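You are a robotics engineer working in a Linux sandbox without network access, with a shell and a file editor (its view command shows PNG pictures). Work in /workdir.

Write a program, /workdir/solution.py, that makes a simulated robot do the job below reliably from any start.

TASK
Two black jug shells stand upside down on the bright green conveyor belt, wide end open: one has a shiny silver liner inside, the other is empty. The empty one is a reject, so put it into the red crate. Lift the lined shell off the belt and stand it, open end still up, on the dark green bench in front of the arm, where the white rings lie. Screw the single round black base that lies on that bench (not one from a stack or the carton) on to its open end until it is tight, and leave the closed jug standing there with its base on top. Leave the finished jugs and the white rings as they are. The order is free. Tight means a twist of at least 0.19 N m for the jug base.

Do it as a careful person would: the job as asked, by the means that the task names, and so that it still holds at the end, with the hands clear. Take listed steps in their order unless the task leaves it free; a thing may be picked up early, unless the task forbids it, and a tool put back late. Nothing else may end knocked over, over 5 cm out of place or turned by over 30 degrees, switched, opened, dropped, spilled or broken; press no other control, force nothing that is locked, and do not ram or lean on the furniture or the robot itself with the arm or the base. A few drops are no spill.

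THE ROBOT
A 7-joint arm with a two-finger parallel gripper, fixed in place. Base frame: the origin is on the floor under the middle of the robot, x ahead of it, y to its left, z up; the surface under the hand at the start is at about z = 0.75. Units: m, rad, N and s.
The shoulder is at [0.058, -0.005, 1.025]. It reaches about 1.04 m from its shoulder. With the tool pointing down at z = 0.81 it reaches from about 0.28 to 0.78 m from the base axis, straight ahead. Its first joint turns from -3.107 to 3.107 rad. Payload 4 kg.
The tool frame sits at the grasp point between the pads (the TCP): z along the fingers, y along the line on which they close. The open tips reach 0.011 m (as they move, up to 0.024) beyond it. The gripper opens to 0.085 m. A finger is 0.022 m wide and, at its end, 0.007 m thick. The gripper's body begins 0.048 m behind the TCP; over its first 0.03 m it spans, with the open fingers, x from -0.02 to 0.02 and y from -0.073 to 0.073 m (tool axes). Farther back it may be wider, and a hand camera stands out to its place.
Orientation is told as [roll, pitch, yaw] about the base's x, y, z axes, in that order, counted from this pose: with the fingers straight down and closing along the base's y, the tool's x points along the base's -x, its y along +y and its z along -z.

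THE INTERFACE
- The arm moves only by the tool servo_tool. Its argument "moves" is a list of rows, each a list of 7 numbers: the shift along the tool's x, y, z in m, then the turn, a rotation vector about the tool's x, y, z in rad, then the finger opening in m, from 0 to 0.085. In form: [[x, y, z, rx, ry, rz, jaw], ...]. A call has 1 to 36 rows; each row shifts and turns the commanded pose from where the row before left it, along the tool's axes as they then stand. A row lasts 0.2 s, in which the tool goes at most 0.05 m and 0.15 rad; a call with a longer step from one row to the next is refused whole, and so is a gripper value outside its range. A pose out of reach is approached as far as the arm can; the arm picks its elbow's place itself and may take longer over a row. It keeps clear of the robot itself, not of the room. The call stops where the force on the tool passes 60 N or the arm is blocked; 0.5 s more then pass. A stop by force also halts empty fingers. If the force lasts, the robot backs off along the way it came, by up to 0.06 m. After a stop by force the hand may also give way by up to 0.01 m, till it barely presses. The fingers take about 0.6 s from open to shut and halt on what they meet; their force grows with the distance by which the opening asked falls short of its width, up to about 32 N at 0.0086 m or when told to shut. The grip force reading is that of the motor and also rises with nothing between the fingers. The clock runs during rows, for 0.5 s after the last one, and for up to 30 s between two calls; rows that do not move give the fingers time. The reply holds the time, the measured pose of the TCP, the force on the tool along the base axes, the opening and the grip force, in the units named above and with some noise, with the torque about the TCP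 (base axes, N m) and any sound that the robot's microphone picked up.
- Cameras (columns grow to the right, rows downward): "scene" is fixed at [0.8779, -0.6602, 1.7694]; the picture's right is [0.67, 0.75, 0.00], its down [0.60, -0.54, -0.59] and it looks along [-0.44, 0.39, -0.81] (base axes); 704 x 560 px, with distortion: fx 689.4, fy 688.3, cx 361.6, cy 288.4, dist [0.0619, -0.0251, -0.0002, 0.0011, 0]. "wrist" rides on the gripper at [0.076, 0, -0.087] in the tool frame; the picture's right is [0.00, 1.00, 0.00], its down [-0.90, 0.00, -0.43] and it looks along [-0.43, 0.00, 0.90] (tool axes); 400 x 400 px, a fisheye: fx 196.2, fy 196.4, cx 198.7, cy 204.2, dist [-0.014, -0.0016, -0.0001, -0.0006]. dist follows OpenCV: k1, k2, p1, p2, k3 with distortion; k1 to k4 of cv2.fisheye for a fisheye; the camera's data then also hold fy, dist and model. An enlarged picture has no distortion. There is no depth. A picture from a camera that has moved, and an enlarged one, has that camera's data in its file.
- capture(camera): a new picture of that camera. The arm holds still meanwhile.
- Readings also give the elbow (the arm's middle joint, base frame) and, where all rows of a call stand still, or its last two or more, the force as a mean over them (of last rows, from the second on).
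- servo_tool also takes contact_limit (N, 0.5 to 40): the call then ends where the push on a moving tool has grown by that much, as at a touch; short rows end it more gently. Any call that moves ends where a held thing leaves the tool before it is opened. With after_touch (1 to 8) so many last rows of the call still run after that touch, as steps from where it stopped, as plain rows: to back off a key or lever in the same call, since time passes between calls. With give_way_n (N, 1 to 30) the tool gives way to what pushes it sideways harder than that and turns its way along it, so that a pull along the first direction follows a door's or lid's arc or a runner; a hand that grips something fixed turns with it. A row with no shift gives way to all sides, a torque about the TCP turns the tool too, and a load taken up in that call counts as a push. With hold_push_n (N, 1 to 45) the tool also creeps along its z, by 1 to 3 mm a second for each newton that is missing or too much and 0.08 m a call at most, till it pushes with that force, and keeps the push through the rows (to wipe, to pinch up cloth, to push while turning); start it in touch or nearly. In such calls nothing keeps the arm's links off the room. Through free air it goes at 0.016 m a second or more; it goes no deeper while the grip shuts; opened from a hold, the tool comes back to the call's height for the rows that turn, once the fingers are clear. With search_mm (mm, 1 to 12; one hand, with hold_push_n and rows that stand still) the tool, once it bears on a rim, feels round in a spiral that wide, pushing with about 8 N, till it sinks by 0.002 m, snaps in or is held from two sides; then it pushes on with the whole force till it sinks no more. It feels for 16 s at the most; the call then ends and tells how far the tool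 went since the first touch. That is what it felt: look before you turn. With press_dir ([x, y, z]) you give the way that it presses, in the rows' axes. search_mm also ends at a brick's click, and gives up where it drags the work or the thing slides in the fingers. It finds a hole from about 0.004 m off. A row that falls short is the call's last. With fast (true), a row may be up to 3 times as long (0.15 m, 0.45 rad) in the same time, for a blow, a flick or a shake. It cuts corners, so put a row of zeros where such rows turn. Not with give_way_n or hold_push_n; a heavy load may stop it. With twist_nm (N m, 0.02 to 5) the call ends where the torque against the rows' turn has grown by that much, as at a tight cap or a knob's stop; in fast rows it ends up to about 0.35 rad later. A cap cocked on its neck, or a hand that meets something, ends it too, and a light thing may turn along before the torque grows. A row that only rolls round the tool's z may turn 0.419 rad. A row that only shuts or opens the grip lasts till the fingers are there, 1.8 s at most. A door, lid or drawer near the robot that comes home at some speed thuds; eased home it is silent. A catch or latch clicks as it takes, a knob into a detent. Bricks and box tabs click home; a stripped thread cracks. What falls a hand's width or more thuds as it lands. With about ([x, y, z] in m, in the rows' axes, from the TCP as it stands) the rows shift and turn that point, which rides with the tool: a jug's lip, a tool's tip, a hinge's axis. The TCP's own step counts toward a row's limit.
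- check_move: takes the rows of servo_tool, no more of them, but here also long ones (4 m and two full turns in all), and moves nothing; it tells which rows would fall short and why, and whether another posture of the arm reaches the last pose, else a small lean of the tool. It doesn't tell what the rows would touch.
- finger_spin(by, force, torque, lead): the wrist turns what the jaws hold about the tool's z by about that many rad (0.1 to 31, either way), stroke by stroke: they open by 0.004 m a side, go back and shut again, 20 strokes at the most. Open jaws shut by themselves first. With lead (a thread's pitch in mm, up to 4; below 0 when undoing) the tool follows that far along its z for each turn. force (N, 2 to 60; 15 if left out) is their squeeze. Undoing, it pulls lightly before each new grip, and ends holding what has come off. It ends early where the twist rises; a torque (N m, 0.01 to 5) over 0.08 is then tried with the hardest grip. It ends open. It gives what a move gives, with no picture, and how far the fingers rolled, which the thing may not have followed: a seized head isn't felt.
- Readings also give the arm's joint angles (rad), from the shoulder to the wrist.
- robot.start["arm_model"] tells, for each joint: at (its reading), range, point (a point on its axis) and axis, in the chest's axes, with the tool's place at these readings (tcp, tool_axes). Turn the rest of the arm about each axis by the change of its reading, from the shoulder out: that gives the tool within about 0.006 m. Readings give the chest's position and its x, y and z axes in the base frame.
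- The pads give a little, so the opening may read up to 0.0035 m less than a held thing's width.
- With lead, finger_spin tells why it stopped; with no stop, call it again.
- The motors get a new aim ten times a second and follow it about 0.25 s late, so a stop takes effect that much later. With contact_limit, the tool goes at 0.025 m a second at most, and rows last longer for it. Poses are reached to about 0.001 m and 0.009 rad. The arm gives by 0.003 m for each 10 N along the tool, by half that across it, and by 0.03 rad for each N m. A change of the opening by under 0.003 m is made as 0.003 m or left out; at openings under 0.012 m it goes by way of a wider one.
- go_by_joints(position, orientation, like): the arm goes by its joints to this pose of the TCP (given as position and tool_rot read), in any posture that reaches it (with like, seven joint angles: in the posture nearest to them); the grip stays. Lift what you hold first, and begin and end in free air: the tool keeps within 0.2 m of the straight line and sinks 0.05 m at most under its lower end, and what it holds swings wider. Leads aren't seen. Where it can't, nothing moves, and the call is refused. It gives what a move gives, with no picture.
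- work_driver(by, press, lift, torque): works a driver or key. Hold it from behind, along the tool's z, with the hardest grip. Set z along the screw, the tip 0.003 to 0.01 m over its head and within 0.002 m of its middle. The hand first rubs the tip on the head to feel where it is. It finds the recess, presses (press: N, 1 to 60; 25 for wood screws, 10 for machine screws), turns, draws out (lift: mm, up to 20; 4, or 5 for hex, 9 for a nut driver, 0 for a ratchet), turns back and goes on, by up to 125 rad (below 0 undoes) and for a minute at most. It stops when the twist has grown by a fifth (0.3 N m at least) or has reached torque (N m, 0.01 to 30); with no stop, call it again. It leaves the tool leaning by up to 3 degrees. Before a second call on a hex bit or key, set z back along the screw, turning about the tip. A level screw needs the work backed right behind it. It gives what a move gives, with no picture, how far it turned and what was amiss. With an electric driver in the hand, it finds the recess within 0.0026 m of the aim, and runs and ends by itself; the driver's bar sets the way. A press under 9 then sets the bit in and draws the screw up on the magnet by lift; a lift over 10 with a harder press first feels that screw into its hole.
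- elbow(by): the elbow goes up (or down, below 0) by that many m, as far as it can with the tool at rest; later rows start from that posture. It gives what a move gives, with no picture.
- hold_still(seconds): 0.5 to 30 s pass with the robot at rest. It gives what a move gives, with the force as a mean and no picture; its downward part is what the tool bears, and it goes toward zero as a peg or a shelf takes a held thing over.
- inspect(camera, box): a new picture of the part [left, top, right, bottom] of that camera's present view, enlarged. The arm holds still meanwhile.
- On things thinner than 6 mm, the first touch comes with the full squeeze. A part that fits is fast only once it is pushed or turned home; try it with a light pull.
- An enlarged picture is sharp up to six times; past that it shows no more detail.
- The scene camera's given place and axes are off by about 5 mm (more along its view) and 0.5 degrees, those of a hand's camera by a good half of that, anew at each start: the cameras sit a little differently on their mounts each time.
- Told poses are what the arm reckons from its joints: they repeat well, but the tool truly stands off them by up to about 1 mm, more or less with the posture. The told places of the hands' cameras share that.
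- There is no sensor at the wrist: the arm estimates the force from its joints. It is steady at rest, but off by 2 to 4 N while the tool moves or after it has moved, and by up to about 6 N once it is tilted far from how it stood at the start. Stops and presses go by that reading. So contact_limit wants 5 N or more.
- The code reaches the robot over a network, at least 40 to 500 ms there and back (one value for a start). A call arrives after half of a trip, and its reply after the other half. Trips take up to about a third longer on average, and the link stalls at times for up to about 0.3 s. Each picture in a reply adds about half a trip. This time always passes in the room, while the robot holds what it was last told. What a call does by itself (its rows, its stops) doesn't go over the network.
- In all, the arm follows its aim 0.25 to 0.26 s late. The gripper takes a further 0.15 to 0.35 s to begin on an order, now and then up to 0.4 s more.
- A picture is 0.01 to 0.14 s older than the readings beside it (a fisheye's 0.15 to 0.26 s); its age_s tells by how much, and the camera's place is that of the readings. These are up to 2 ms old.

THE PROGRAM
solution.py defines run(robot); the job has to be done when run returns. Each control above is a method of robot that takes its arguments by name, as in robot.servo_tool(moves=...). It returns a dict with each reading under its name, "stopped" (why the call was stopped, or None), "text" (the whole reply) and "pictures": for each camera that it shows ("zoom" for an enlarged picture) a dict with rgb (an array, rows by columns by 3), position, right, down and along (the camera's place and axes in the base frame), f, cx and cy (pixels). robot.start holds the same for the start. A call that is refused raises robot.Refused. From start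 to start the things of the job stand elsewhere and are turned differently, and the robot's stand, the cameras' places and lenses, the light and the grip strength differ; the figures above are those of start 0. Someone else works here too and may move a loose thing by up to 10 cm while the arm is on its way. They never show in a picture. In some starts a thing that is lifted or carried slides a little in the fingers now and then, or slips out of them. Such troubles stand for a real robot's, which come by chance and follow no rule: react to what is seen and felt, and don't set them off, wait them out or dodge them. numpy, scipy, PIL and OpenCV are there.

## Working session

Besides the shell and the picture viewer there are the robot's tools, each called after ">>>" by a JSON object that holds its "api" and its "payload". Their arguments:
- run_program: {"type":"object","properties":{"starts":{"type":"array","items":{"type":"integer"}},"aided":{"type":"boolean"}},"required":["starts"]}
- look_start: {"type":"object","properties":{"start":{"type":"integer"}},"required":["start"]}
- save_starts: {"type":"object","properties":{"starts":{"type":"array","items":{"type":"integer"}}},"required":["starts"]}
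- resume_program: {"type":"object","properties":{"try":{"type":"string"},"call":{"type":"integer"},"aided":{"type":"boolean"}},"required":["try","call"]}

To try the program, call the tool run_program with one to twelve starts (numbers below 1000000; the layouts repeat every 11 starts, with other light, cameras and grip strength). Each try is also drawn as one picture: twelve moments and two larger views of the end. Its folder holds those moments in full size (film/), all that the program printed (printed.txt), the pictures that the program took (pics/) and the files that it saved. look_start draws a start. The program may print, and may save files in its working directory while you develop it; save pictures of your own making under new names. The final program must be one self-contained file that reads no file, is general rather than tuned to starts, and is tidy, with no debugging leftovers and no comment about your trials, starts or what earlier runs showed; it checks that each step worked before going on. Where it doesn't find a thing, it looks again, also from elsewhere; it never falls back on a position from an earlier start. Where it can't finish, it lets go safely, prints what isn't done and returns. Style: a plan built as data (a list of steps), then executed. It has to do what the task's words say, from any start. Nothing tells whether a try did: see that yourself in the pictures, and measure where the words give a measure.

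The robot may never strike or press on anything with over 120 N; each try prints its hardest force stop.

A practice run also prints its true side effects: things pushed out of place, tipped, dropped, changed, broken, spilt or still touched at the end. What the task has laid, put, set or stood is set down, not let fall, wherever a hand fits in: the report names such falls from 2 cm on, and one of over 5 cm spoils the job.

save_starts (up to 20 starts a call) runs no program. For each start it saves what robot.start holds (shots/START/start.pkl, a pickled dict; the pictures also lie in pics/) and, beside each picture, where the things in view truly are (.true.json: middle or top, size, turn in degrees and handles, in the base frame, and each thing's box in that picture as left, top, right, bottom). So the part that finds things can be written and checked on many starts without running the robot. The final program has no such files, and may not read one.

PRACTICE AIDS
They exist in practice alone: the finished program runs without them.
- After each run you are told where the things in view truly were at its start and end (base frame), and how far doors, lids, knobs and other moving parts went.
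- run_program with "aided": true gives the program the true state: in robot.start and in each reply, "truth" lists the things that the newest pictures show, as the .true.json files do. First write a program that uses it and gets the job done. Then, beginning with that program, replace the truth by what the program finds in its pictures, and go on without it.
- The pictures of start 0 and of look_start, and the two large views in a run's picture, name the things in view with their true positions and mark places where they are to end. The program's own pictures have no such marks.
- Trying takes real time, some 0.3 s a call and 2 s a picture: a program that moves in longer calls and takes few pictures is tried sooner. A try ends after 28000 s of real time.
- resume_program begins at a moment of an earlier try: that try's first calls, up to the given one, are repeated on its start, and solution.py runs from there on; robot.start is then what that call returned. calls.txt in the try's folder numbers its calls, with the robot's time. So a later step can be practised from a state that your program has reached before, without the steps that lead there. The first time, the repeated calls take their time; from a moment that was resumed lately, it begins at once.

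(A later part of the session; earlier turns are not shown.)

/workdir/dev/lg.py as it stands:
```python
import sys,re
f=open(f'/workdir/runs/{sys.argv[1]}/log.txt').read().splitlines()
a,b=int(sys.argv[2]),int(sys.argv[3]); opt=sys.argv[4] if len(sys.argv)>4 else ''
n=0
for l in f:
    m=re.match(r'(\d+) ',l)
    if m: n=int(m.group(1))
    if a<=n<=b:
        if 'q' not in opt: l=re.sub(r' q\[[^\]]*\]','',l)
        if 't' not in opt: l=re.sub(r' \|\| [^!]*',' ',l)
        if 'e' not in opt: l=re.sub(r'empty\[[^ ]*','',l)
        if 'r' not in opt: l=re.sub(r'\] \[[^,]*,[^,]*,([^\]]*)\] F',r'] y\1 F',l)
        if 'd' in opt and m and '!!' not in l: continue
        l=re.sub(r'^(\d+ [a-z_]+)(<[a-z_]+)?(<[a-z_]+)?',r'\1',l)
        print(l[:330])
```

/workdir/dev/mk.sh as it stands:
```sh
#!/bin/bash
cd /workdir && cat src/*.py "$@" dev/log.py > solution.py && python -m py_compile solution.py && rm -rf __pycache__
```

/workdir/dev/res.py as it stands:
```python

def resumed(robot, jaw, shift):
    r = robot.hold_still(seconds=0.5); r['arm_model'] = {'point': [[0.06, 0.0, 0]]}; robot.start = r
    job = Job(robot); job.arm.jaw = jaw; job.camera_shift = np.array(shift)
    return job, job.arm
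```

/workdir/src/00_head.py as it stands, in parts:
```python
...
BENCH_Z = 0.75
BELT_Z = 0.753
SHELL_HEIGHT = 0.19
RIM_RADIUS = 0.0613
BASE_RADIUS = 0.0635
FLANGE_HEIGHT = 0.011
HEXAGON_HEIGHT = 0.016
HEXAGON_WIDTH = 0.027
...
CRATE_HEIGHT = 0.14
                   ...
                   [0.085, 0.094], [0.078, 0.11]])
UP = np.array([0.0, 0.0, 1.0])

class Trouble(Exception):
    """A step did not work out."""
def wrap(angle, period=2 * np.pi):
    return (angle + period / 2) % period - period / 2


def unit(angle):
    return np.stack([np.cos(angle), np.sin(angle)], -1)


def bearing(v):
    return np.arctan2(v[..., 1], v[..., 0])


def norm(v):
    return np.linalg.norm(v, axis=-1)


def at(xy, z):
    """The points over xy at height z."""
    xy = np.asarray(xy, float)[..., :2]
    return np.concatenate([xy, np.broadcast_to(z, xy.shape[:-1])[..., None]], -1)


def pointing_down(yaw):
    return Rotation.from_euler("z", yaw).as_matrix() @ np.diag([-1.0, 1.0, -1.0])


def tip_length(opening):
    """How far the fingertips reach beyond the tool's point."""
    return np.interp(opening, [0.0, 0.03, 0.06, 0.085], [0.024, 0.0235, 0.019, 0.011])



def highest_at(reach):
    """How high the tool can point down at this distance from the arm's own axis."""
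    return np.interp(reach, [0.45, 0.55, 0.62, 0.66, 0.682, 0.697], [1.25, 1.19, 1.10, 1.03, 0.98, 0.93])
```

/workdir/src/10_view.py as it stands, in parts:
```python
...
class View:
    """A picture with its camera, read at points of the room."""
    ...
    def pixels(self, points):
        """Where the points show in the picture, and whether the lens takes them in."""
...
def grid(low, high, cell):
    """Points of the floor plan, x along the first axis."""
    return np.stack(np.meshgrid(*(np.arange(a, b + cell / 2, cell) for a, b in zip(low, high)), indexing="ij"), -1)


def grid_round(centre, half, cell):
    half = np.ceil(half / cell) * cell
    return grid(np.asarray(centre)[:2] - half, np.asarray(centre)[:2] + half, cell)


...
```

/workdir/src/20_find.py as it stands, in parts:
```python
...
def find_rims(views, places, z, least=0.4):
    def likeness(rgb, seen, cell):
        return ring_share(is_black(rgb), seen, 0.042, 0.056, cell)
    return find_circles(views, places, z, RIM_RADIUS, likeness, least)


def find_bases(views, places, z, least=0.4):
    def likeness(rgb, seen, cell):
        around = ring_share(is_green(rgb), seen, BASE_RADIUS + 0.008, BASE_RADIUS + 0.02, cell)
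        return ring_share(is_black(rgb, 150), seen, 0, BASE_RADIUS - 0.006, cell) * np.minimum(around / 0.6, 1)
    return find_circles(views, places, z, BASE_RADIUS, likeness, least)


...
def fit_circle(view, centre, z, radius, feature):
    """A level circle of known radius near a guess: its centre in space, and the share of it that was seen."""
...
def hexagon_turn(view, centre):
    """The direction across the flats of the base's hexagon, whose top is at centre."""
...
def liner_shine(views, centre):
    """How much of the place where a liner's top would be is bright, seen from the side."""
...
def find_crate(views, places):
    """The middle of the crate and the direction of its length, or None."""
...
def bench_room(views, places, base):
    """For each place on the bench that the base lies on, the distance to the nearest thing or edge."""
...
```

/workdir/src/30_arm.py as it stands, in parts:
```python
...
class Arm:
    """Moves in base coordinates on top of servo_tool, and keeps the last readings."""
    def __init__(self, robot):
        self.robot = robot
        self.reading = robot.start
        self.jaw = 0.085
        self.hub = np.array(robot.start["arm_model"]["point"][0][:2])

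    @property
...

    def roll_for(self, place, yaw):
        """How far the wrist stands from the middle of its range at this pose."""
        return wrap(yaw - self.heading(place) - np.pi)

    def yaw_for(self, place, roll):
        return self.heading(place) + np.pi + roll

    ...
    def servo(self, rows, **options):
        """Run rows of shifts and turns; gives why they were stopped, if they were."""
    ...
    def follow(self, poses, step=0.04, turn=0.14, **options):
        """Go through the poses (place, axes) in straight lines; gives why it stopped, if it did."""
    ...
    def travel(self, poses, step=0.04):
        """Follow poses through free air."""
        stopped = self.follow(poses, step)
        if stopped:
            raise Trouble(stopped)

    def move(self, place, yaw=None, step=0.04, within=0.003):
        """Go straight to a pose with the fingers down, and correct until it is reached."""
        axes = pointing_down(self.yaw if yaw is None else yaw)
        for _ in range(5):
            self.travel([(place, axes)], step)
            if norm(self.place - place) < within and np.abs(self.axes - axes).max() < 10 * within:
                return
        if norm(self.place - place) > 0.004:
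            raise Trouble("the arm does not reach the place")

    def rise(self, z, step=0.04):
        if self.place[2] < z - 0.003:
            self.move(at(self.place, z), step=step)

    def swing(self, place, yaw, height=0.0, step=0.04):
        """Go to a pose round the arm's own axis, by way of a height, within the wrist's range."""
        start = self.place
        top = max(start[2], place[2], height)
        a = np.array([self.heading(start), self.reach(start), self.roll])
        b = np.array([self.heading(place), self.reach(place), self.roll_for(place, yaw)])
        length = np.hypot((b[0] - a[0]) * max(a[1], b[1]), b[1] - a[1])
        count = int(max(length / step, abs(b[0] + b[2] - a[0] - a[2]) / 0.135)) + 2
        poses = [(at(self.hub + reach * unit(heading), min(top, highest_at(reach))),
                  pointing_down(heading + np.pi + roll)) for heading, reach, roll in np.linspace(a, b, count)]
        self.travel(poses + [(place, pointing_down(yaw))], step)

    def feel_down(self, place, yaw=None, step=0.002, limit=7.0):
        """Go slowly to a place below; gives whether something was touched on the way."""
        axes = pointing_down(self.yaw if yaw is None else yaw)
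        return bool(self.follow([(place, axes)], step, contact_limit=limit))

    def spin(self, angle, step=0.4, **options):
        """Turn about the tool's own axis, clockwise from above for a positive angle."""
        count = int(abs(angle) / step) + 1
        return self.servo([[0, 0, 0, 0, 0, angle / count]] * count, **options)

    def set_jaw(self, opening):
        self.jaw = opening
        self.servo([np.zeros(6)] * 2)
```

View /workdir/dev/t.png

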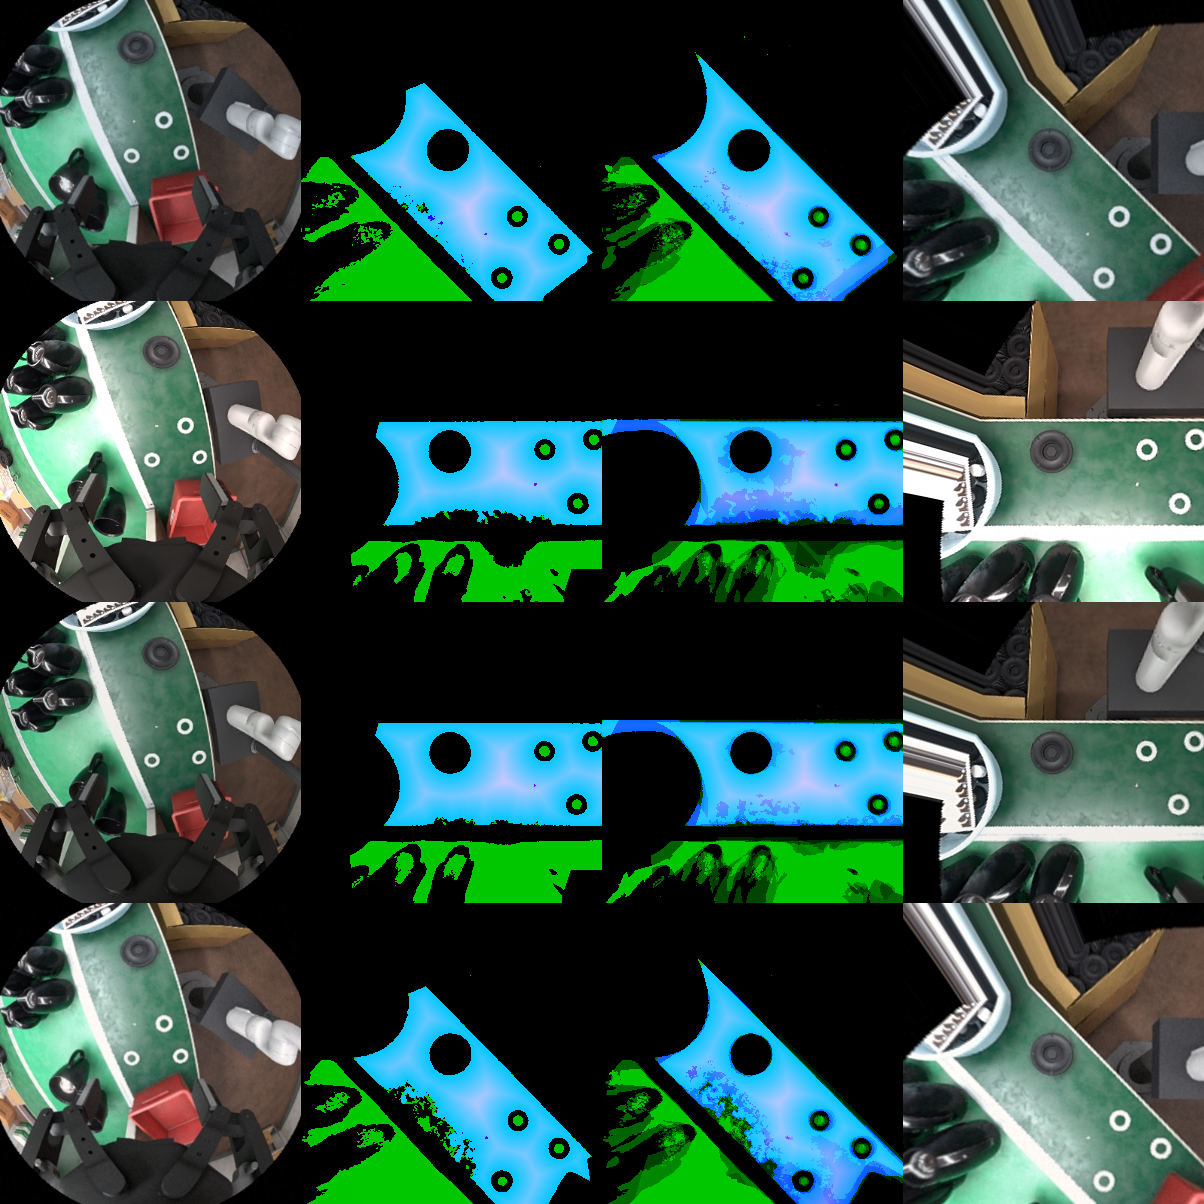

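```bash
cd /workdir && python - <<'E'
s=open('src/00_head.py').read()
s=s[:s.index("\n\ndef highest_at")]
s=s.replace('''def pointing_down(yaw):
    return Rotation.from_euler("z", yaw).as_matrix() @ np.diag([-1.0, 1.0, -1.0])''','''def pointing_down(yaw, lean=0.0):
    """The tool's axes. It leans about the line on which the fingers close, the tips towards the camera's side."""
    return Rotation.from_euler("yz", [lean, yaw]).as_matrix() @ np.diag([-1.0, 1.0, -1.0])''')
s=s.replace("UP = np.array","""SHOULDER_Z = 1.025
WRIST_REACH = 0.715
HAND_LENGTH = 0.298
CLEAR_Z = 1.02
UP = np.array""")
open('src/00_head.py','w').write(s)
s=open('src/30_arm.py').read()
a=s.index("    def move(self"); b=s.index("    def spin(self")
s=s[:a]+'''    def move(self, place, yaw=None, step=0.04, within=0.003):
        """Go straight to a pose, and correct until it is reached."""
        axes = pointing_down(self.yaw if yaw is None else yaw, self.lean)
        for _ in range(4):
            self.travel([(place, axes)], step)
            if norm(self.place - place) < within:
                return
        if norm(self.place - place) > 0.005:
            raise Trouble("the arm does not reach the place")

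    def rise(self, z, step=0.04):
        z = min(z, self.ceiling(self.place, self.axes))
        if self.place[2] < z - 0.003:
            self.move(at(self.place, z), step=step)

    def swing(self, place, yaw, lean=0.0, height=CLEAR_Z, step=0.04):
        """Go to a pose round the arm's own axis and within the wrist's range, no lower than a height on the way."""
        a = np.array([self.heading(self.place), self.reach(self.place), self.place[2], self.roll, self.lean])
        b = np.array([self.heading(place), self.reach(place), place[2], self.roll_for(place, yaw), lean])
        way = b - a
        level = np.hypot(way[0] * max(a[1], b[1]), way[1])
        if level > 0.03:
            a[2], b[2] = max(a[2], height), max(b[2], height)
        count = int(max(np.hypot(level, b[2] - a[2]) / step, np.hypot(way[0] + way[3], way[4]) / 0.135)) + 2
        poses = []
        for heading, reach, z, roll, tilt in np.linspace(a, b, count):
            xy, axes = self.hub + reach * unit(heading), pointing_down(heading + np.pi + roll, tilt)
            poses.append((at(xy, min(z, max(self.ceiling(xy, axes), place[2]))), axes))
        self.lean = lean
        self.travel(poses + [(place, pointing_down(yaw, lean))], step)
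        if norm(self.place - place) > 0.008:
            raise Trouble("the arm does not reach the place")

    def feel_down(self, place, yaw=None, step=0.002, limit=7.0):
        """Go slowly to a place below; gives whether something was touched on the way."""
        axes = pointing_down(self.yaw if yaw is None else yaw, self.lean)
        return bool(self.follow([(place, axes)], step, contact_limit=limit))

'''+s[b:]
s=s.replace("        self.jaw = 0.085\n","        self.jaw = 0.085\n        self.lean = 0.0\n")
s=s.replace('''    def roll_for(self''','''    def ceiling(self, place, axes):
        """How high the tool gets over a place, with these axes."""
        wrist = at(place, 0.0) - HAND_LENGTH * axes[:, 2]
        return SHOULDER_Z + np.sqrt(max(WRIST_REACH ** 2 - self.reach(wrist) ** 2, 0)) - wrist[2]

    def roll_for(self''')
s=s.replace("min(z, max(self.ceiling(xy, axes), place[2]))","min(z, max(self.ceiling(xy, axes), lowest))").replace("        poses = []\n","        poses, lowest = [], min(self.place[2], place[2])\n")
open('src/30_arm.py','w').write(s)
E
cat > src/40_job.py <<'E'


# ---------------------------------------------------------------- looking

ROOM_PLAN = ((-0.25, -0.85), (1.0, 0.75))
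SURVEY_Z = 1.19
PINCH_JAW = 0.024
HEXAGON_JAW = 0.03
WIDE_JAW = 0.085
WRIST_RANGE = 2.6
SEATED_FLANGE = 0.0044
CARRY_LIFT = 0.025
PINCHES = np.radians([[25, 0], [60, 12], [65, 24], [70, 36], [75, 48]])

Hold = namedtuple("Hold", "name offset roll")


class Job:
    """The robot, and what it has found out so far."""

    def __init__(self, robot):
        self.robot = robot
        self.arm = Arm(robot)
        self.camera_shift = np.zeros(3)
        self.views = []
        self.places = {}
        self.first_places = {}
        self.crate = None
        self.spot = None
        self.hold = None

    def wrist_view(self, picture):
        axes = self.arm.axes
        return View(picture, (axes, self.arm.opening), axes @ self.camera_shift)

    def look(self):
        return self.wrist_view(self.robot.capture(camera="wrist")["pictures"]["wrist"])

    def look_closer(self, view, centre, radius):
        """An enlarged picture of a level circle that the present view shows."""
        u, v, _ = view.pixels(at(centre[:2] + radius * unit(np.linspace(0, 2 * np.pi, 24)), centre[2]))
        box = np.clip([u.min(), v.min(), u.max(), v.max()], 0, view.rgb.shape[0] - 1).astype(int).tolist()
        return self.wrist_view(self.robot.inspect(camera="wrist", box=box)["pictures"]["zoom"])

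    def look_at_scene(self):
        return View(self.robot.capture(camera="scene")["pictures"]["scene"])

    def look_round(self, headings, reach=0.36):
        """Pictures from high up, in these directions from the arm's own axis."""
        arm, views = self.arm, []
        if abs(headings[0] - arm.heading(arm.place)) > abs(headings[-1] - arm.heading(arm.place)):
            headings = headings[::-1]
        for heading in headings:
            arm.swing(at(arm.hub + reach * unit(heading), SURVEY_Z), heading + np.pi / 2)
            views.append(self.look())
        return views


def sight_base(view, guess):
    """The middle of the base's flange near a guess, or None."""
    for place, _ in find_bases([view], grid_round(guess, 0.2, 0.002), guess[2], 0.3):
        centre, share = fit_circle(view, place, guess[2], BASE_RADIUS, rising_edge)
        DBG("base", place, _, centre, share)
        if share > 0.35:
            return centre
    return None


def sight_rim(view, guess):
    """The middle of the rim of a standing shell near a guess, or None."""
    for place, _ in find_rims([view], grid_round(guess, 0.14, 0.002), guess[2], 0.3):
        centre, share = fit_circle(view, place, guess[2], RIM_RADIUS, light_line)
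        DBG("rim", place, _, centre, share)
        if share > 0.25 and norm(place - guess[:2]) < 0.06:
            return centre
    return None


def shell_name(views, rim):
    shine = liner_shine(views, rim)
    DBG("shine", rim, shine)
    return None if shine is None else "lined shell" if shine > 0.3 else "empty shell"


def search(job, name):
    """Look from high up for a thing that is not where it was."""
    arm, last = job.arm, job.places[name]
    places, views = grid_round(last, 0.33, 0.003), []
    draw_back(job)
    for aside in (0.25, 0.65, -0.15):
        views += job.look_round([arm.heading(last) + aside])
        if name == "base":
            found = [place for place, _ in find_bases(views, places, last[2], 0.5)]
        else:
            found = [place for place, _ in find_rims(views, places, last[2], 0.45)
                     if shell_name(views, at(place, last[2])) == name]
        DBG("search", name, found)
        if found:
            return at(found[0], last[2])
    raise Trouble(f"the {name} is not to be seen")


def home_in(job, name, go_near, sight):
    """Go near a thing and look, until it is where it was expected; gives its middle and the picture."""
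    for _ in range(5):
        guess = job.places[name]
        go_near(guess)
        view = job.look()
        centre = sight(view, guess)
        job.places[name] = search(job, name) if centre is None else at(centre, guess[2])
        if centre is not None and norm(job.places[name] - guess) < 0.015:
            return centre, view
    raise Trouble(f"the {name} cannot be pinned down")


def draw_back(job):
    """Bring the hand up and straight in towards the arm, where it can swing round freely."""
    arm = job.arm
    if arm.reach(arm.place) > 0.45:
        heading = arm.heading(arm.place)
        arm.swing(at(arm.hub + 0.4 * unit(heading), 1.12), arm.yaw)


# ---------------------------------------------------------------- handling the shells

def pinch_pose(arm, rim):
    """Where to pinch a standing shell's wall: near the arm if that is in reach, else from the side, leaning."""
    heading = arm.heading(rim)
    for around, lean in PINCHES:
        wall, yaw = rim - at(RIM_RADIUS * unit(heading + around), 0.0), heading + np.pi / 2 + around
        if arm.ceiling(wall, pointing_down(yaw, lean)) > rim[2] + 0.05:
            return wall, yaw, lean
    raise Trouble("the shell is out of reach")


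def lift_shell(job, name):
    """Pinch a standing shell by its wall and lift it just clear."""
    arm = job.arm
    arm.jaw = PINCH_JAW

    def go_near(rim):
        wall, yaw, lean = pinch_pose(arm, rim)
        arm.swing(wall + 0.05 * UP, yaw, lean)

    home_in(job, name, go_near, sight_rim)
    rim, yaw = job.places[name], arm.yaw
    wall = rim + at(RIM_RADIUS * unit(yaw + np.pi / 2), 0.0)
    depth = 0.002 if name == "lined shell" else np.interp(arm.lean, [0.0, 0.7], [0.03, 0.002])
    arm.move(wall + 0.035 * UP, yaw)
    arm.feel_down(wall - depth * UP, yaw, step=0.005, limit=9.0)
    if arm.place[2] > wall[2] + 0.006:
        raise Trouble("the fingers met the shell's rim")
    arm.set_jaw(0.0)
    if not 0.0015 < arm.opening < 0.014:
        raise Trouble("the shell's wall is not between the fingers")
    job.hold = Hold(name, arm.axes.T @ (rim - arm.place), arm.roll_for(rim, yaw))
    arm.rise(arm.place[2] + CARRY_LIFT, 0.004)
    view = job.look()
    guess = arm.place + arm.axes @ job.hold.offset
    centre, share = fit_circle(view, guess, guess[2], RIM_RADIUS, light_line)
    DBG("in hand", centre - guess, share, arm.opening)


def hold_pose(job, centre):
    """The tool's place and yaw that put the middle of the held thing at centre."""
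    yaw = job.arm.yaw_for(centre, job.hold.roll)
    return centre - pointing_down(yaw, job.arm.lean) @ job.hold.offset, yaw


def set_shell_down(job, rim):
    """Lower the held shell until it stands with its rim there, and let go of it."""
    arm = job.arm
    place, yaw = hold_pose(job, rim)
    if arm.place[2] > place[2] + 0.04:
        touched = arm.feel_down(place + 0.02 * UP, yaw, step=0.005)
    else:
        touched = False
    if not touched:
        arm.feel_down(place - 0.001 * UP, yaw)
    DBG("set down", arm.place - place)
    if arm.place[2] > place[2] + 0.05:
        arm.rise(arm.place[2] + 0.03, 0.01)
        raise Trouble("the shell met something on its way down")
    job.places[job.hold.name], job.hold = rim, None
    arm.set_jaw(PINCH_JAW)
    arm.rise(CLEAR_Z, 0.02)


# ---------------------------------------------------------------- the steps

def take_posture(job, attempt):
    """Elbow up and the wrist in the middle of its range, close to the arm's own axis."""
    arm = job.arm
    heading = float(arm.heading(arm.place))
    place = at(arm.hub + (0.32 + 0.03 * attempt) * unit(heading), SURVEY_Z)
    arm.move(place)
    arm.reading = job.robot.go_by_joints(position=place.tolist(), orientation=[0.0, 0.0, wrap(heading + np.pi / 2)],
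                                         like=[heading, 0.05, 0.0, 1.35, 0.0, 1.75, -np.pi / 2])
    if arm.reading["stopped"]:
        raise Trouble(arm.reading["stopped"])


def survey(job, attempt):
    job.views = job.look_round(np.arange(-1.4, 0.8, 0.7) + 0.23 * attempt, 0.36 + 0.02 * attempt)
    views = job.views + [job.look_at_scene()]
    places = grid(*ROOM_PLAN, 0.003)
    for place, _ in find_rims(views, places, BELT_Z + SHELL_HEIGHT, 0.45)[:2]:
        rim = at(place, BELT_Z + SHELL_HEIGHT)
        DBG("survey rim", rim, _)
        job.places[shell_name(views, rim)] = rim
    for place, _ in find_bases(views, places, BENCH_Z + FLANGE_HEIGHT, 0.5)[:1]:
        DBG("survey base", place, _)
        job.places["base"] = at(place, BENCH_Z + FLANGE_HEIGHT)
    job.crate = find_crate(views, grid(*ROOM_PLAN, 0.005))
    job.first_places = dict(job.places)
    if len(job.places) < 3 or job.crate is None:
        raise Trouble("not everything is to be seen")


def calibrate_camera(job, attempt):
    """Find how the wrist camera truly sits, from three looks at the base with the hand turned."""
    arm = job.arm
    arm.jaw, job.camera_shift = WIDE_JAW, np.zeros(3)
    terms, centres = [], []
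    for roll in (0.0, 1.25, 2.5):
        centre, _ = home_in(job, "base", lambda base: arm.swing(base + 0.045 * UP, arm.yaw_for(base, roll)), sight_base)
        centres.append(centre - (BENCH_Z + FLANGE_HEIGHT) * UP)
        terms.append(np.hstack([np.eye(3)[:, :2], -arm.axes]))
    terms, centres = np.vstack(terms), np.hstack(centres)
    fit = np.linalg.lstsq(terms, centres, rcond=None)[0]
    DBG("calibration", fit, terms @ fit - centres)
    if np.abs(terms @ fit - centres).max() > 0.001 or norm(fit[2:]) > 0.02:
        raise Trouble("the looks at the base do not agree")
    job.places["base"], job.camera_shift = at(fit, BENCH_Z + FLANGE_HEIGHT), fit[2:]


def choose_spot(job, attempt):
    """The freest place on the bench, with room for the hand left beside the base."""
    arm, base = job.arm, job.places["base"]
    views = job.look_round([(arm.heading(base) + arm.heading(job.places["lined shell"])) / 2 + 0.2 * attempt])
    places = grid_round(base, 0.5, 0.003)
    room = np.minimum(bench_room(views, places, base), norm(places - base[:2]) - 0.115)
    room *= (np.abs(arm.reach(places) - 0.45) < 0.1) & (norm(places - job.places["lined shell"][:2]) < 0.42)
    job.spot = places[np.unravel_index(room.argmax(), room.shape)]
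    DBG("room", room.max(), job.spot)
    if room.max() < 0.06:
        raise Trouble("there is no room on the bench")


def stand_shell_on_bench(job, attempt):
    arm, rim = job.arm, at(job.spot, BENCH_Z + SHELL_HEIGHT)
    lift_shell(job, "lined shell")
    arm.move(*hold_pose(job, at(rim, BELT_Z + SHELL_HEIGHT + CARRY_LIFT)), step=0.02)
    set_shell_down(job, rim)
    home_in(job, "lined shell", lambda rim: go_beside_rim(job, rim, -np.pi / 2), sight_rim)


def go_beside_rim(job, rim, roll, step=0.04):
    yaw = job.arm.yaw_for(rim, roll)
    job.arm.swing(rim + at(0.11 * unit(yaw), 0.06), yaw, height=rim[2] + 0.06, step=step)


def pick_base(job):
    """Take the base by the hexagon in its recess."""
    arm = job.arm
    arm.jaw = WIDE_JAW

    def go_near(base):
        to_shell = job.places["lined shell"] - base
        roll = arm.roll_for(base, bearing(to_shell) + np.pi * (norm(to_shell[:2]) > 0.25))
        arm.swing(base + 0.045 * UP, arm.yaw_for(base, np.clip(roll, -2.2, 2.2)))

    centre, view = home_in(job, "base", go_near, sight_base)
    hexagon = at(centre, BENCH_Z + HEXAGON_HEIGHT)
    flats, clearness = hexagon_turn(job.look_closer(view, hexagon, 0.03), hexagon)
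    DBG("hexagon", flats, clearness)
    yaw = arm.yaw + wrap(flats - np.pi / 2 - arm.yaw, np.pi / 3)
    arm.jaw = HEXAGON_JAW
    for aside in (0.0, 0.0012, -0.0012, 0.0024, -0.0024):
        over = hexagon + at(aside * unit(yaw + np.pi / 2), tip_length(HEXAGON_JAW))
        arm.move(over + 0.003 * UP, yaw, within=0.0008)
        arm.feel_down(over - 0.0062 * UP, yaw, step=0.001)
        DBG("recess", aside, arm.place - over)
        if arm.place[2] < over[2] - 0.0045:
            break
        arm.move(at(arm.place, over[2] + 0.003), yaw)
    else:
        raise Trouble("the fingers do not get into the base's recess")
    arm.set_jaw(0.0)
    if abs(arm.opening - HEXAGON_WIDTH) > 0.003:
        raise Trouble("the base's hexagon is not between the fingers")
    job.hold = Hold("base", arm.axes.T @ (job.places["base"] - arm.place), arm.roll)


def base_in_hand(job, view):
    """The middle of the held base's flange, in the tool's frame."""
    arm = job.arm
    guess = arm.place + arm.axes @ job.hold.offset
    centre, share = fit_circle(view, guess, guess[2], BASE_RADIUS, rising_edge)
    DBG("held", arm.axes.T @ (centre - arm.place), share)
    if share < 0.25 or arm.opening < 0.02:
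        raise Trouble("the base does not sit in the fingers")
    return arm.axes.T @ (centre - arm.place) * [1, 0, 1]


def seat_base(job, attempt):
    arm = job.arm
    pick_base(job)
    arm.rise(arm.place[2] + CARRY_LIFT, 0.004)
    base_in_hand(job, job.look())
    _, view = home_in(job, "lined shell", lambda rim: go_beside_rim(job, rim, -np.pi / 2, 0.025), sight_rim)
    held, yaw = base_in_hand(job, view), arm.yaw
    seat = job.places["lined shell"] + SEATED_FLANGE * UP - pointing_down(yaw) @ held
    for aside in [np.zeros(2), *(0.002 * unit(np.radians([0, 180, 90, 270]))), *(0.004 * unit(np.arange(6.0)))]:
        arm.move(seat + at(aside, 0.012), yaw, step=0.025, within=0.001)
        touched = arm.feel_down(seat + at(aside, -0.006), yaw, step=0.001)
        DBG("seated", arm.place - seat, touched)
        if arm.place[2] < seat[2] + 0.002:
            break
        arm.rise(seat[2] + 0.012, 0.005)
    else:
        raise Trouble("the base does not go into the shell")
    job.hold, job.places["base"] = None, job.places["lined shell"] + 0.003 * UP
    arm.set_jaw(HEXAGON_JAW + 0.001)
    arm.rise(seat[2] + 0.025, 0.01)


def press_on_base(job):
    """Set the spread fingertips on the base, with the wrist wound back; gives the height of its flange."""
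    arm = job.arm
    arm.jaw = WIDE_JAW
    flange, _ = home_in(job, "base", lambda base: arm.swing(base + 0.045 * UP, arm.yaw_for(base, WRIST_RANGE)), sight_base)
    arm.move(flange + 0.022 * UP, within=0.001)
    arm.feel_down(flange + 0.01 * UP)
    return flange[2]


def ease_off(arm):
    arm.servo([[0, 0, -0.005, 0, 0, 0]] * 6)


def screw_base(job, attempt):
    arm = job.arm
    first = press_on_base(job)
    arm.spin(2 * WRIST_RANGE, 0.2, hold_push_n=12)
    twists = []
    for stroke in range(3):
        ease_off(arm)
        press_on_base(job)
        arm.servo([np.zeros(6)] * 5, hold_push_n=33)
        while arm.roll > -WRIST_RANGE and not (len(twists) > 9 and np.mean(twists[-10:]) > 0.25):
            arm.spin(0.1 if sum(twists[-2:]) > 0.3 else 0.29, 0.1, hold_push_n=33)
            twists.append(arm.reading["wrist_torque"][2])
        DBG("twists", twists, np.mean(twists[-10:]))
        if np.mean(twists[-10:]) > 0.25:
            break
    ease_off(arm)
    last, _ = home_in(job, "base", lambda base: arm.swing(base + 0.045 * UP, arm.yaw), sight_base)
    DBG("sink", first - last[2])


def crate_shell(job, attempt):
    arm = job.arm
    lift_shell(job, "empty shell")
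    start, crate = job.first_places["empty shell"], job.crate[0]
    top = BENCH_Z + CRATE_HEIGHT + SHELL_HEIGHT + 0.04
    if norm(job.places["empty shell"] - start) > 0.025:
        arm.move(*hold_pose(job, start + CARRY_LIFT * UP), step=0.02)
    for heading in (arm.heading(start), arm.heading(crate)):
        place, yaw = hold_pose(job, at(arm.hub + 0.41 * unit(heading), top))
        arm.swing(place, yaw, arm.lean, place[2], step=0.025)
        job.look()
    arm.move(*hold_pose(job, at(crate, top)), step=0.025)
    set_shell_down(job, at(crate, BELT_Z + SHELL_HEIGHT))
    sight_rim(job.look(), job.places["empty shell"])


def stand_clear(job, attempt):
    draw_back(job)
    job.look_round([job.arm.heading(job.places["base"]) + 0.5])


# ---------------------------------------------------------------- the plan

Step = namedtuple("Step", "aim action tries needs")

PLAN = [
    Step("take the working posture", take_posture, 3, []),
    Step("find the shells, the base and the crate", survey, 3, [take_posture]),
    Step("calibrate the wrist camera on the base", calibrate_camera, 4, [survey]),
    Step("choose a place on the bench", choose_spot, 3, [calibrate_camera]),
    Step("stand the lined shell on the bench", stand_shell_on_bench, 3, [choose_spot]),
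    Step("set the base on the lined shell", seat_base, 3, [stand_shell_on_bench]),
    Step("screw the base tight", screw_base, 1, [seat_base]),
    Step("put the empty shell into the crate", crate_shell, 3, [survey]),
    Step("take the hand clear", stand_clear, 2, [survey]),
]


def let_go(job):
    """Put back what the hand still holds, or note where it lost it, and take the hand up."""
    arm, hold = job.arm, job.hold
    DBG(job.look() and job.look_at_scene() and "pictures")
    if hold and arm.opening > 0.0015:
        place, yaw = hold_pose(job, job.places[hold.name])
        arm.swing(place + CARRY_LIFT * UP, yaw, arm.lean, arm.place[2], step=0.02)
        arm.feel_down(place, yaw)
    elif hold:
        job.places[hold.name] = at(arm.place + arm.axes @ hold.offset, job.places[hold.name][2])
    job.hold = None
    arm.set_jaw(min(WIDE_JAW, max(PINCH_JAW, arm.opening + 0.004)))
    arm.rise(CLEAR_Z, 0.02)


def execute(job, step):
    for attempt in range(step.tries):
        try:
            step.action(job, attempt)
            return True
        except (Trouble, job.robot.Refused) as trouble:
            print(f"Trying to {step.aim}: {trouble}"[:110])
            let_go(job)
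    return False


def run(robot):
    job, done = Job(robot), []
    for step in PLAN:
        if all(need in done for need in step.needs) and execute(job, step):
            done.append(step.action)
        else:
            print(f"Not done: {step.aim}")
E
dev/mk.sh
```

```text
(no output)
```

>>> {"api": "run_program", "payload": {"starts": [0,1,4,6], "aided": true}}

```text
start 0: the program ran to its end; ended at 189 s after 94 calls; force stops 0; side effects: none; picture: runs/016_start0/film.png
truly, at the start (base frame, m): empty jug shell middle [0.68, -0.346, 0.848], turned -135.0 degrees; reject crate middle [0.537, 0.018, 0.82], turned -142.0 degrees; jug shell middle [0.534, -0.484, 0.848], turned 15.0 degrees; near bench top [0.218, -0.359, 0.75], turned -135.0 degrees; silicone seal ring middle [0.23, -0.252, 0.752], turned -135.0 degrees
truly, at the end (base frame, m): empty jug shell middle [0.559, 0.034, 0.849], turned -109.0 degrees; reject crate middle [0.537, 0.018, 0.82], turned -142.0 degrees; jug shell middle [0.245, -0.388, 0.845], turned -4.0 degrees; jug shell's liner middle [0.261, -0.389, 0.852], turned -164.0 degrees; silicone seal ring middle [0.23, -0.252, 0.752], turned -135.0 degrees
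truly, parts that move: pressure screw turns from 0 (shut) to 900 (open) degrees: 0 at the start, 0 to 0 on the way, 0 at the end
Trying to set the base on the lined shell: stopped in row 7: the held thing left the tool; the commanded pose 
Trying to set the base on the lined shell: stopped in row 5: the held thing left the tool; the commanded pose 
Trying to set the base on the lined shell: stopped in row 12: the held thing left the tool; the commanded pose
Not done: set the base on the lined shell
Not done: screw the base tight

start 1: the program ran to its end; ended at 177 s after 98 calls; force stops 0; side effects: none; picture: runs/016_start1/film.png
truly, at the start (base frame, m): empty jug shell middle [0.675, 0.236, 0.848], turned -90.0 degrees; reject crate middle [0.332, 0.404, 0.82], turned 69.0 degrees; jug shell middle [0.67, 0.035, 0.848], turned 60.0 degrees; near bench top [0.358, -0.1, 0.75], turned -90.0 degrees; silicone seal ring middle [0.632, -0.268, 0.925], turned 68.0 degrees; vacuum jug middle [0.618, -0.26, 0.855], turned -31.0 degrees; vacuum jug's liner middle [0.632, -0.268, 0.847], turned 68.0 degrees; silicone seal ring middle [0.63, -0.415, 0.925], turned 105.0 degrees; jug base middle [0.298, -0.3, 0.758], turned -90.0 degrees; pressure screw middle [0.298, -0.3, 0.758], turned to 0.0 degrees (shut 0.0, open 900.0); vacuum jug middle [0.623, -0.4, 0.855], turned -63.0 degrees; vacuum jug's liner middle [0.63, -0.415, 0.847], turned 105.0 degrees; silicone seal ring middle [0.765, -0.274, 0.925], turned -6.0 degrees; silicone seal ring middle [0.29, -0.015, 0.752], turned -90.0 degrees; jug base middle [0.632, -0.268, 0.761], turned -31.0 degrees; vacuum jug middle [0.756, -0.262, 0.855], turned -53.0 degrees
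truly, at the end (base frame, m): empty jug shell middle [0.326, 0.415, 0.849], turned -55.0 degrees; reject crate middle [0.332, 0.404, 0.82], turned 69.0 degrees; jug shell middle [0.402, -0.066, 0.846], turned -45.0 degrees; jug base middle [0.413, -0.079, 0.939], turned 170.0 degrees; pressure screw middle [0.413, -0.079, 0.938], turned to 0.0 degrees (shut 0.0, open 900.0); silicone seal ring middle [0.453, 0.082, 0.752], turned -50.0 degrees
truly, parts that move: pressure screw turns from 0 (shut) to 900 (open) degrees: 0 at the start, 0 to 0 on the way, 0 at the end

start 4: the program ran to its end; ended at 199 s after 94 calls; force stops 0; side effects: none; picture: runs/016_start4/film.png
truly, at the start (base frame, m): empty jug shell middle [0.725, 0.136, 0.848], turned -90.0 degrees; reject crate middle [0.392, 0.277, 0.82], turned 83.0 degrees; jug shell middle [0.72, -0.065, 0.848], turned 60.0 degrees; near bench top [0.408, -0.2, 0.75], turned -90.0 degrees
truly, at the end (base frame, m): empty jug shell middle [0.381, 0.285, 0.849], turned -60.0 degrees; reject crate middle [0.392, 0.277, 0.82], turned 83.0 degrees; jug shell middle [0.383, -0.217, 0.845], turned 4.0 degrees; jug base middle [0.399, -0.216, 0.938], turned -149.0 degrees; pressure screw middle [0.399, -0.216, 0.938], turned to 0.1 degrees (shut 0.0, open 900.0); silicone seal ring middle [0.503, -0.018, 0.752], turned -50.0 degrees
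truly, parts that move: pressure screw turns from 0 (shut) to 900 (open) degrees: 0 at the start, 0 to 0.1 on the way, 0.1 at the end

start 6: the program ran to its end; ended at 251 s after 128 calls; force stops 0; side effects: none; picture: runs/016_start6/film.png
truly, at the start (base frame, m): empty jug shell middle [0.68, -0.346, 0.848], turned -135.0 degrees; reject crate middle [0.565, -0.008, 0.82], turned 60.0 degrees; jug shell middle [0.534, -0.484, 0.848], turned 15.0 degrees; near bench top [0.218, -0.359, 0.75], turned -135.0 degrees; silicone seal ring middle [0.313, -0.126, 0.752], turned -115.0 degrees
truly, at the end (base frame, m): empty jug shell middle [0.798, -0.37, 0.805], turned -103.0 degrees; reject crate middle [0.565, -0.008, 0.82], turned 60.0 degrees; jug shell middle [0.195, -0.366, 0.845], turned -46.0 degrees; jug base middle [0.206, -0.378, 0.938], turned 165.0 degrees; pressure screw middle [0.206, -0.378, 0.938], turned to 0.2 degrees (shut 0.0, open 900.0); silicone seal ring middle [0.414, -0.297, 0.752], turned -95.0 degrees; silicone seal ring middle [0.23, -0.252, 0.752], turned -135.0 degrees; silicone seal ring middle [0.313, -0.126, 0.752], turned -115.0 degrees
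truly, parts that move: pressure screw turns from 0 (shut) to 900 (open) degrees: 0 at the start, 0 to 0.2 on the way, 0.2 at the end
Trying to set the base on the lined shell: stopped in row 7: the held thing left the tool; the commanded pose 
Trying to put the empty shell into the crate: stopped in row 9: the held thing left the tool; the commanded po
Trying to put the empty shell into the crate: the empty shell is not to be seen
Trying to put the empty shell into the crate: the empty shell is not to be seen
Not done: put the empty shell into the crate
```

```bash
cd /workdir && sed -i 's/        print(l\[:330\])/        l=re.sub(r"; the commanded pose.*","",l).replace("the force on the tool changed by as much as was asked","touch"); l=re.sub(r"\\d+\\.\\d{5,}",lambda m:m.group(0)[:6],l)\n        print(l[:300])/' dev/lg.py; python dev/lg.py 016_start0 10 18 d;  python dev/lg.py 016_start0 31 74 t | grep -v "capture\|inspect\|^# " | sed 's/jug s[^ ]*//; s/ y[-0-9.]* F/ F/; s/Tz [-0-9.]*//' 
```

```text
## survey rim [0.671, -0.361, 0.943] 0.805
## shine [0.671, -0.361, 0.943] 0.0087
## survey rim [0.551, -0.484, 0.943] 0.8033
## shine [0.551, -0.484, 0.943] 0.9913
## survey base [0.035, -0.463] 0.7974
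## crate (np.float32(0.6882), (array([0.545, 0.02 ]), np.float64(0.6283)))
## base [0.039, -0.463] 0.5983 [0.0384, -0.4596, 0.7632] 0.6167
## base [0.0364, -0.4536] 0.5983 [0.0353, -0.4535, 0.7629] 0.6167
## base [0.0293, -0.4535] 0.6063 [0.0286, -0.4547, 0.7629] 0.5778
## calibration [0.0328, -0.4588, -0.0005, 0.0058, 0.002] [0.0, 0.0, -0.0002, -0.0001, -0.0001, 0.0001, 0.0, 0.0, 0.0001]
31 swing<<lambda> [6] t69.9 [0.359,-0.3391,0.9997] F[-0.7,-1.0,-1.0]  o 0.024 0.2 ||   jug b[0.034,-0.458,0.758]-135/0
## rim [0.2608, -0.3878] 0.7792 [0.2605, -0.3889, 0.9391] 0.9389
33 swing [16] t74.6 [0.0333,-0.4593,0.8043] F[-0.5,-0.5,0.3]  o 0.0852 0.0 ||   jug b[0.034,-0.458,0.758]-135/0
## base [0.0308, -0.4588] 0.5863 [0.033, -0.4589, 0.7617] 0.5667
## hexagon 0.2941 0.3773
36 move [4] t78.1 [0.0334,-0.46,0.7926] F[-0.4,-1.4,0.5]  o 0.0303 0.0 ||   jug b[0.034,-0.458,0.758]-135/0
37 move [1] t79.2 [0.0333,-0.4587,0.7926] F[-0.4,-0.8,0.0]  o 0.0303 0.0 ||   jug b[0.034,-0.458,0.758]-135/0
38 feel_down [10,7.0] t82.1 [0.0328,-0.459,0.7838] F[-0.4,-0.7,2.0]  o 0.0303 0.0 ||   jug b[0.034,-0.458,0.758]-135/0
## recess 0.0 [-0.0002, -0.0001, -0.0057]
39 set_jaw [2] t83.7 [0.0331,-0.4585,0.784] F[-0.2,-0.5,1.3]  o 0.0273 31.4 ||   jug b[0.034,-0.457,0.758]-134/0
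40 move [7] t86.2 [0.0326,-0.4585,0.809] F[-0.7,-2.1,-1.1]  o 0.0 22.5 ||   jug b[0.035,-0.456,0.758]-133/0 !! stopped in row 7: the held thing left the tool
## pictures
43 set_jaw [2] t89.3 [0.0326,-0.4586,0.809] F[-0.7,-2.0,-1.1]  o 0.024 0.0 ||   jug b[0.035,-0.456,0.758]-133/0
44 move [11] t92.4 [0.033,-0.4579,1.0202] F[0.0,-1.6,0.2]  o 0.024 0.1 ||   jug b[0.035,-0.456,0.758]-133/0
45 swing [8] t96.1 [0.0316,-0.4598,0.8059] F[-0.2,0.0,0.1]  o 0.0852 0.1 ||   jug b[0.035,-0.456,0.758]-133/0
## base [0.0323, -0.4571] 0.553 [0.0339, -0.4562, 0.7616] 0.5833
## hexagon 0.3364 0.3594
48 move [4] t99.0 [0.0342,-0.4562,0.7926] F[-0.2,-1.4,0.2]  o 0.03 0.1 ||   jug b[0.035,-0.456,0.758]-133/0
49 feel_down [10,7.0] t102.0 [0.0345,-0.4561,0.7839] F[-0.6,-1.6,0.0]  o 0.03 0.6 ||   jug b[0.035,-0.456,0.758]-133/0
## recess 0.0 [0.0006, 0.0001, -0.0056]
50 set_jaw [2] t103.8 [0.0346,-0.456,0.7841] F[0.0,-0.9,5.7]  o 0.0273 31.8 ||   jug b[0.035,-0.456,0.758]-132/0
51 move [7] t106.2 [0.0348,-0.4562,0.8088] F[0.2,-0.8,-0.8]  o 0.0273 31.9 ||   jug b[0.035,-0.456,0.783]-132/0
## held [0.0006, -0.0003, 0.0222] 0.5
53 swing<<lambda> [24] t108.6 [0.0341,-0.4563,0.9162] F[-0.3,-1.0,0.3]  o 0.0 23.9 ||   jug b[0.034,-0.453,0.758]-131/0 !! stopped in row 5: the held thing left the tool
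## pictures
56 set_jaw [2] t111.5 [0.034,-0.4564,0.9162] F[-0.1,-1.2,0.5]  o 0.024 0.0 ||   jug b[0.034,-0.453,0.758]-131/0
57 move [6] t113.7 [0.0337,-0.4563,1.0204] F[-1.7,-1.6,-0.5]  o 0.024 0.0 ||   jug b[0.034,-0.453,0.758]-131/0
58 swing [8] t116.2 [0.0345,-0.4561,0.8051] F[0.2,-1.1,-0.4]  o 0.0852 0.0 ||   jug b[0.034,-0.453,0.758]-131/0
## base [0.0314, -0.4525] 0.5765 [0.0333, -0.4529, 0.7616] 0.5667
## hexagon 0.3484 0.3735
61 move [4] t119.1 [0.0325,-0.4534,0.7926] F[-0.7,0.0,1.1]  o 0.0303 0.1 ||   jug b[0.034,-0.453,0.758]-131/0
62 move [1] t120.2 [0.0331,-0.4527,0.7926] F[-0.5,0.2,0.5]  o 0.0303 0.1 ||   jug b[0.034,-0.453,0.758]-131/0
63 feel_down [10,7.0] t123.1 [0.0335,-0.4531,0.7839] F[-1.2,0.1,0.5]  o 0.0303 0.4 ||   jug b[0.034,-0.453,0.758]-131/0
## recess 0.0 [0.0002, -0.0002, -0.0056]
64 set_jaw [2] t125.0 [0.0336,-0.4526,0.7841] F[-0.2,-0.6,0.0]  o 0.0273 31.9 ||   jug b[0.034,-0.453,0.758]-131/0
65 move [7] t127.3 [0.0335,-0.4528,0.8089] F[-1.0,-0.2,-1.1]  o 0.0273 32.2 ||   jug b[0.034,-0.452,0.783]-131/1
## held [0.0006, -0.0003, 0.0225] 0.4944
67 swing<<lambda> [24] t130.9 [0.1043,-0.4499,1.0] F[0.1,-0.2,-1.0]  o 0.0 22.9 ||   jug b[0.087,-0.451,0.776]-124/0 !! heard: thud !! stopped in row 12: the held thing left the tool
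## pictures
70 set_jaw [2] t133.9 [0.1044,-0.4499,0.9999] F[0.1,-0.3,0.2]  o 0.024 0.1 ||   jug b[0.088,-0.451,0.758]-124/0
71 move [2] t135.1 [0.104,-0.45,1.0203] F[-0.8,-1.1,-0.8]  o 0.024 0.0 ||   jug b[0.088,-0.451,0.758]-124/0
72 swing [18] t140.4 [0.6105,-0.3554,0.9942] F[0.2,-1.4,1.8]  o 0.024 0.2 ||  
## rim [0.677, -0.411] 0.8809 [0.6772, -0.4112, 0.9435] 0.95
74 swing [7] t144.0 [0.6226,-0.4371,0.9929] F[0.4,-1.1,0.2]  o 0.024 0.0 ||  
```

```bash
cd /workdir && for r in 1 4 6; do python dev/lg.py 016_start$r 1 200 d | grep "calib\|room\|in hand\|set down\|recess\|held \[\|seated\|twists\|sink"; echo; done;  python dev/lg.py 016_start6 92 104 te | grep -v "capture\|inspect\|^# " | sed 's/jug [sb][^ ]*//g; s/ y[-0-9.]* F/ F/; s/Tz [-0-9.]*//'; python dev/lg.py 016_start6 36 44 t | grep -v "capture\|inspect\|^# " | sed 's/jug s[^ ]*//; s/ y[-0-9.]* F/ F/; s/Tz [-0-9.]*//'
```

```text
## calibration [0.2994, -0.2994, -0.0045, -0.0004, 0.0] [-0.0004, -0.0, 0.0006, 0.0005, 0.0004, -0.0001, -0.0001, -0.0004, -0.0005]
## room 0.0912 [0.4014, -0.0774]
## in hand [-0.0011, -0.0005, -0.0007] 0.4333 0.0046
## set down [-0.0003, -0.001, 0.0013]
## recess 0.0 [-0.0002, 0.0, -0.0056]
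## held [0.0002, -0.0001, 0.0232] 0.5111
## held [0.0001, -0.0002, 0.0227] 0.4611
## seated [0.0006, -0.0001, 0.0011] True
## twists [0.12, 0.11, 0.13, 0.33, 0.28, 0.2, 0.19, 0.11, 0.23, 0.26, 0.34, 0.22, 0.2, 0.27, 0.29, 0.31, 0.35] 0.258
## sink 0.0038
## in hand [-0.001, -0.0026, 0.0001] 0.25 0.0053
## set down [0.0001, 0.0006, 0.0008]

## calibration [0.3476, -0.3995, -0.0039, 0.0006, 0.0017] [0.0002, -0.0, 0.0002, -0.0003, -0.0001, 0.0001, 0.0001, 0.0002, -0.0003]
## room 0.078 [0.3956, -0.2105]
## in hand [-0.0009, -0.0011, -0.0023] 0.4389 0.0043
## set down [0.0012, -0.0008, -0.0]
## recess 0.0 [0.0004, -0.0001, -0.0058]
## held [0.0001, 0.0007, 0.023] 0.5222
## held [0.0002, 0.0008, 0.0228] 0.5167
## seated [0.0004, -0.0001, 0.0] True
## twists [0.03, 0.14, 0.28, 0.37, 0.44, 0.4, 0.34, 0.38, 0.48, 0.43] 0.329
## sink 0.0033
## in hand [-0.0021, -0.0002, -0.0007] 0.2444 0.0033
## set down [-0.0001, -0.0002, 0.0009]

## calibration [0.0336, -0.4601, 0.0033, 0.0031, -0.0043] [0.0, 0.0001, 0.0002, 0.0001, -0.0001, 0.0002, -0.0001, 0.0, -0.0003]
## room 0.0794 [0.2046, -0.3641]
## in hand [-0.0025, -0.0006, 0.0006] 0.4111 0.0027
## set down [-0.0011, -0.0, -0.0002]
## recess 0.0 [-0.0002, 0.0004, -0.0054]
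## recess 0.0 [0.0, 0.0002, -0.0055]
## held [0.0002, -0.0003, 0.0237] 0.4778
## held [0.0007, -0.0006, 0.0235] 0.4889
## seated [-0.0004, -0.0002, -0.0001] True
## twists [0.12, 0.15, 0.1, 0.27, 0.35, 0.43, 0.37, 0.52, 0.43, 0.35] 0.309
## sink 0.0038
## in hand [-0.004, -0.0016, 0.001] 0.3056 0.0053

92 swing [15] t198.1 [0.6126,-0.3458,0.9926] F[-1.0,-0.7,-0.3]  o 0.0239 0.1 || empty[0.68,-0.346,0.848]-135/0  
## rim [0.668, -0.36] 0.6492 [0.6682, -0.3586, 0.9439] 0.5722
94 move [1] t200.0 [0.6067,-0.354,0.9785] F[-0.9,-1.4,-0.1]  o 0.0239 0.2 || empty[0.68,-0.346,0.848]-135/0  
95 feel_down [14,9.0] t203.7 [0.6074,-0.3543,0.9122] F[0.6,0.2,0.1]  o 0.0239 0.0 || empty[0.68,-0.346,0.848]-135/0  
96 set_jaw [2] t205.4 [0.6071,-0.3543,0.9119] F[0.0,0.3,0.6]  o 0.0053 42.0 || empty[0.68,-0.348,0.848]-137/0  
97 move [7] t207.7 [0.6068,-0.3542,0.9374] F[0.4,-1.0,-0.2]  o 0.0053 41.4 || empty[0.68,-0.348,0.874]-137/1  
## in hand [-0.004, -0.0016, 0.001] 0.3056 0.0053
99 swing [20] t210.8 [0.5718,-0.3335,1.0819] F[1.7,-1.6,0.3]  o 0.0 33.5 || empty[0.783,-0.436,0.823]-105/83   !! stopped in row 9: the held thing left the tool
## pictures
102 set_jaw [2] t213.7 [0.5717,-0.3336,1.0817] F[2.1,-1.1,0.1]  o 0.0239 0.1 || empty[0.798,-0.37,0.805]-103/82  
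103 swing [5] t215.6 [0.5715,-0.3323,0.9932] F[0.2,-1.9,-0.2]  o 0.0239 0.1 || empty[0.798,-0.37,0.805]-103/82  
36 move [3] t85.6 [0.0347,-0.46,0.7927] F[-0.5,0.4,0.3]  o 0.0304 0.1 ||   jug b[0.034,-0.458,0.758]-135/0
37 move [1] t86.7 [0.0332,-0.4598,0.7928] F[-0.5,0.0,1.1]  o 0.0304 0.0 ||   jug b[0.034,-0.458,0.758]-135/0
38 feel_down [10,7.0] t89.7 [0.0337,-0.4593,0.7841] F[1.0,-0.5,1.3]  o 0.0304 0.0 ||   jug b[0.034,-0.458,0.758]-135/0
## recess 0.0 [-0.0002, 0.0004, -0.0054]
39 set_jaw [2] t91.2 [0.0339,-0.4593,0.7844] F[1.6,-2.1,1.2]  o 0.0273 43.6 ||   jug b[0.034,-0.458,0.758]-135/0
40 move [7] t93.2 [0.034,-0.4585,0.8061] F[-0.8,-0.1,-1.2]  o 0.0 31.6 ||   jug b[0.021,-0.446,0.758]-134/0 !! stopped in row 7: the held thing left the tool
## pictures
43 set_jaw [2] t96.2 [0.034,-0.4585,0.8059] F[-0.7,-0.3,-1.5]  o 0.0239 0.2 ||   jug b[0.021,-0.446,0.758]-134/0
44 move [11] t99.3 [0.0344,-0.4581,1.0213] F[2.4,-1.2,0.4]  o 0.0239 0.1 ||   jug b[0.021,-0.446,0.758]-134/0
```

```bash
cd /workdir && cat > dev/x.py <<'E'
def run(robot):
    job, arm = resumed(robot, 0.024, [0.0033,0.0031,-0.0043])
    c=np.array([0.798,-0.37,0.805])
    print([t for t in arm.reading['truth'] if 'empty' in t['name']])
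    s=job.look_at_scene(); u,v,_=s.pixels(c); robot.inspect(camera='scene',box=[int(u-90),int(v-90),int(u+90),int(min(v+90,559))])
    h=arm.heading(c)
    for hh,r,z,roll,lean in ((h,0.62,0.95,0,0.5),(h-0.1,0.74,0.93,0,0.6),(h-0.1,0.62,0.85,0,0.9)):
        p=at(arm.hub+r*unit(hh),z)
        arm.jaw=0.085
        arm.swing(p,arm.yaw_for(p,roll),lean,0); v=job.look(); job.look_closer(v,c,0.14)
E
dev/mk.sh dev/res.py dev/x.py
```

```text
(no output)
```

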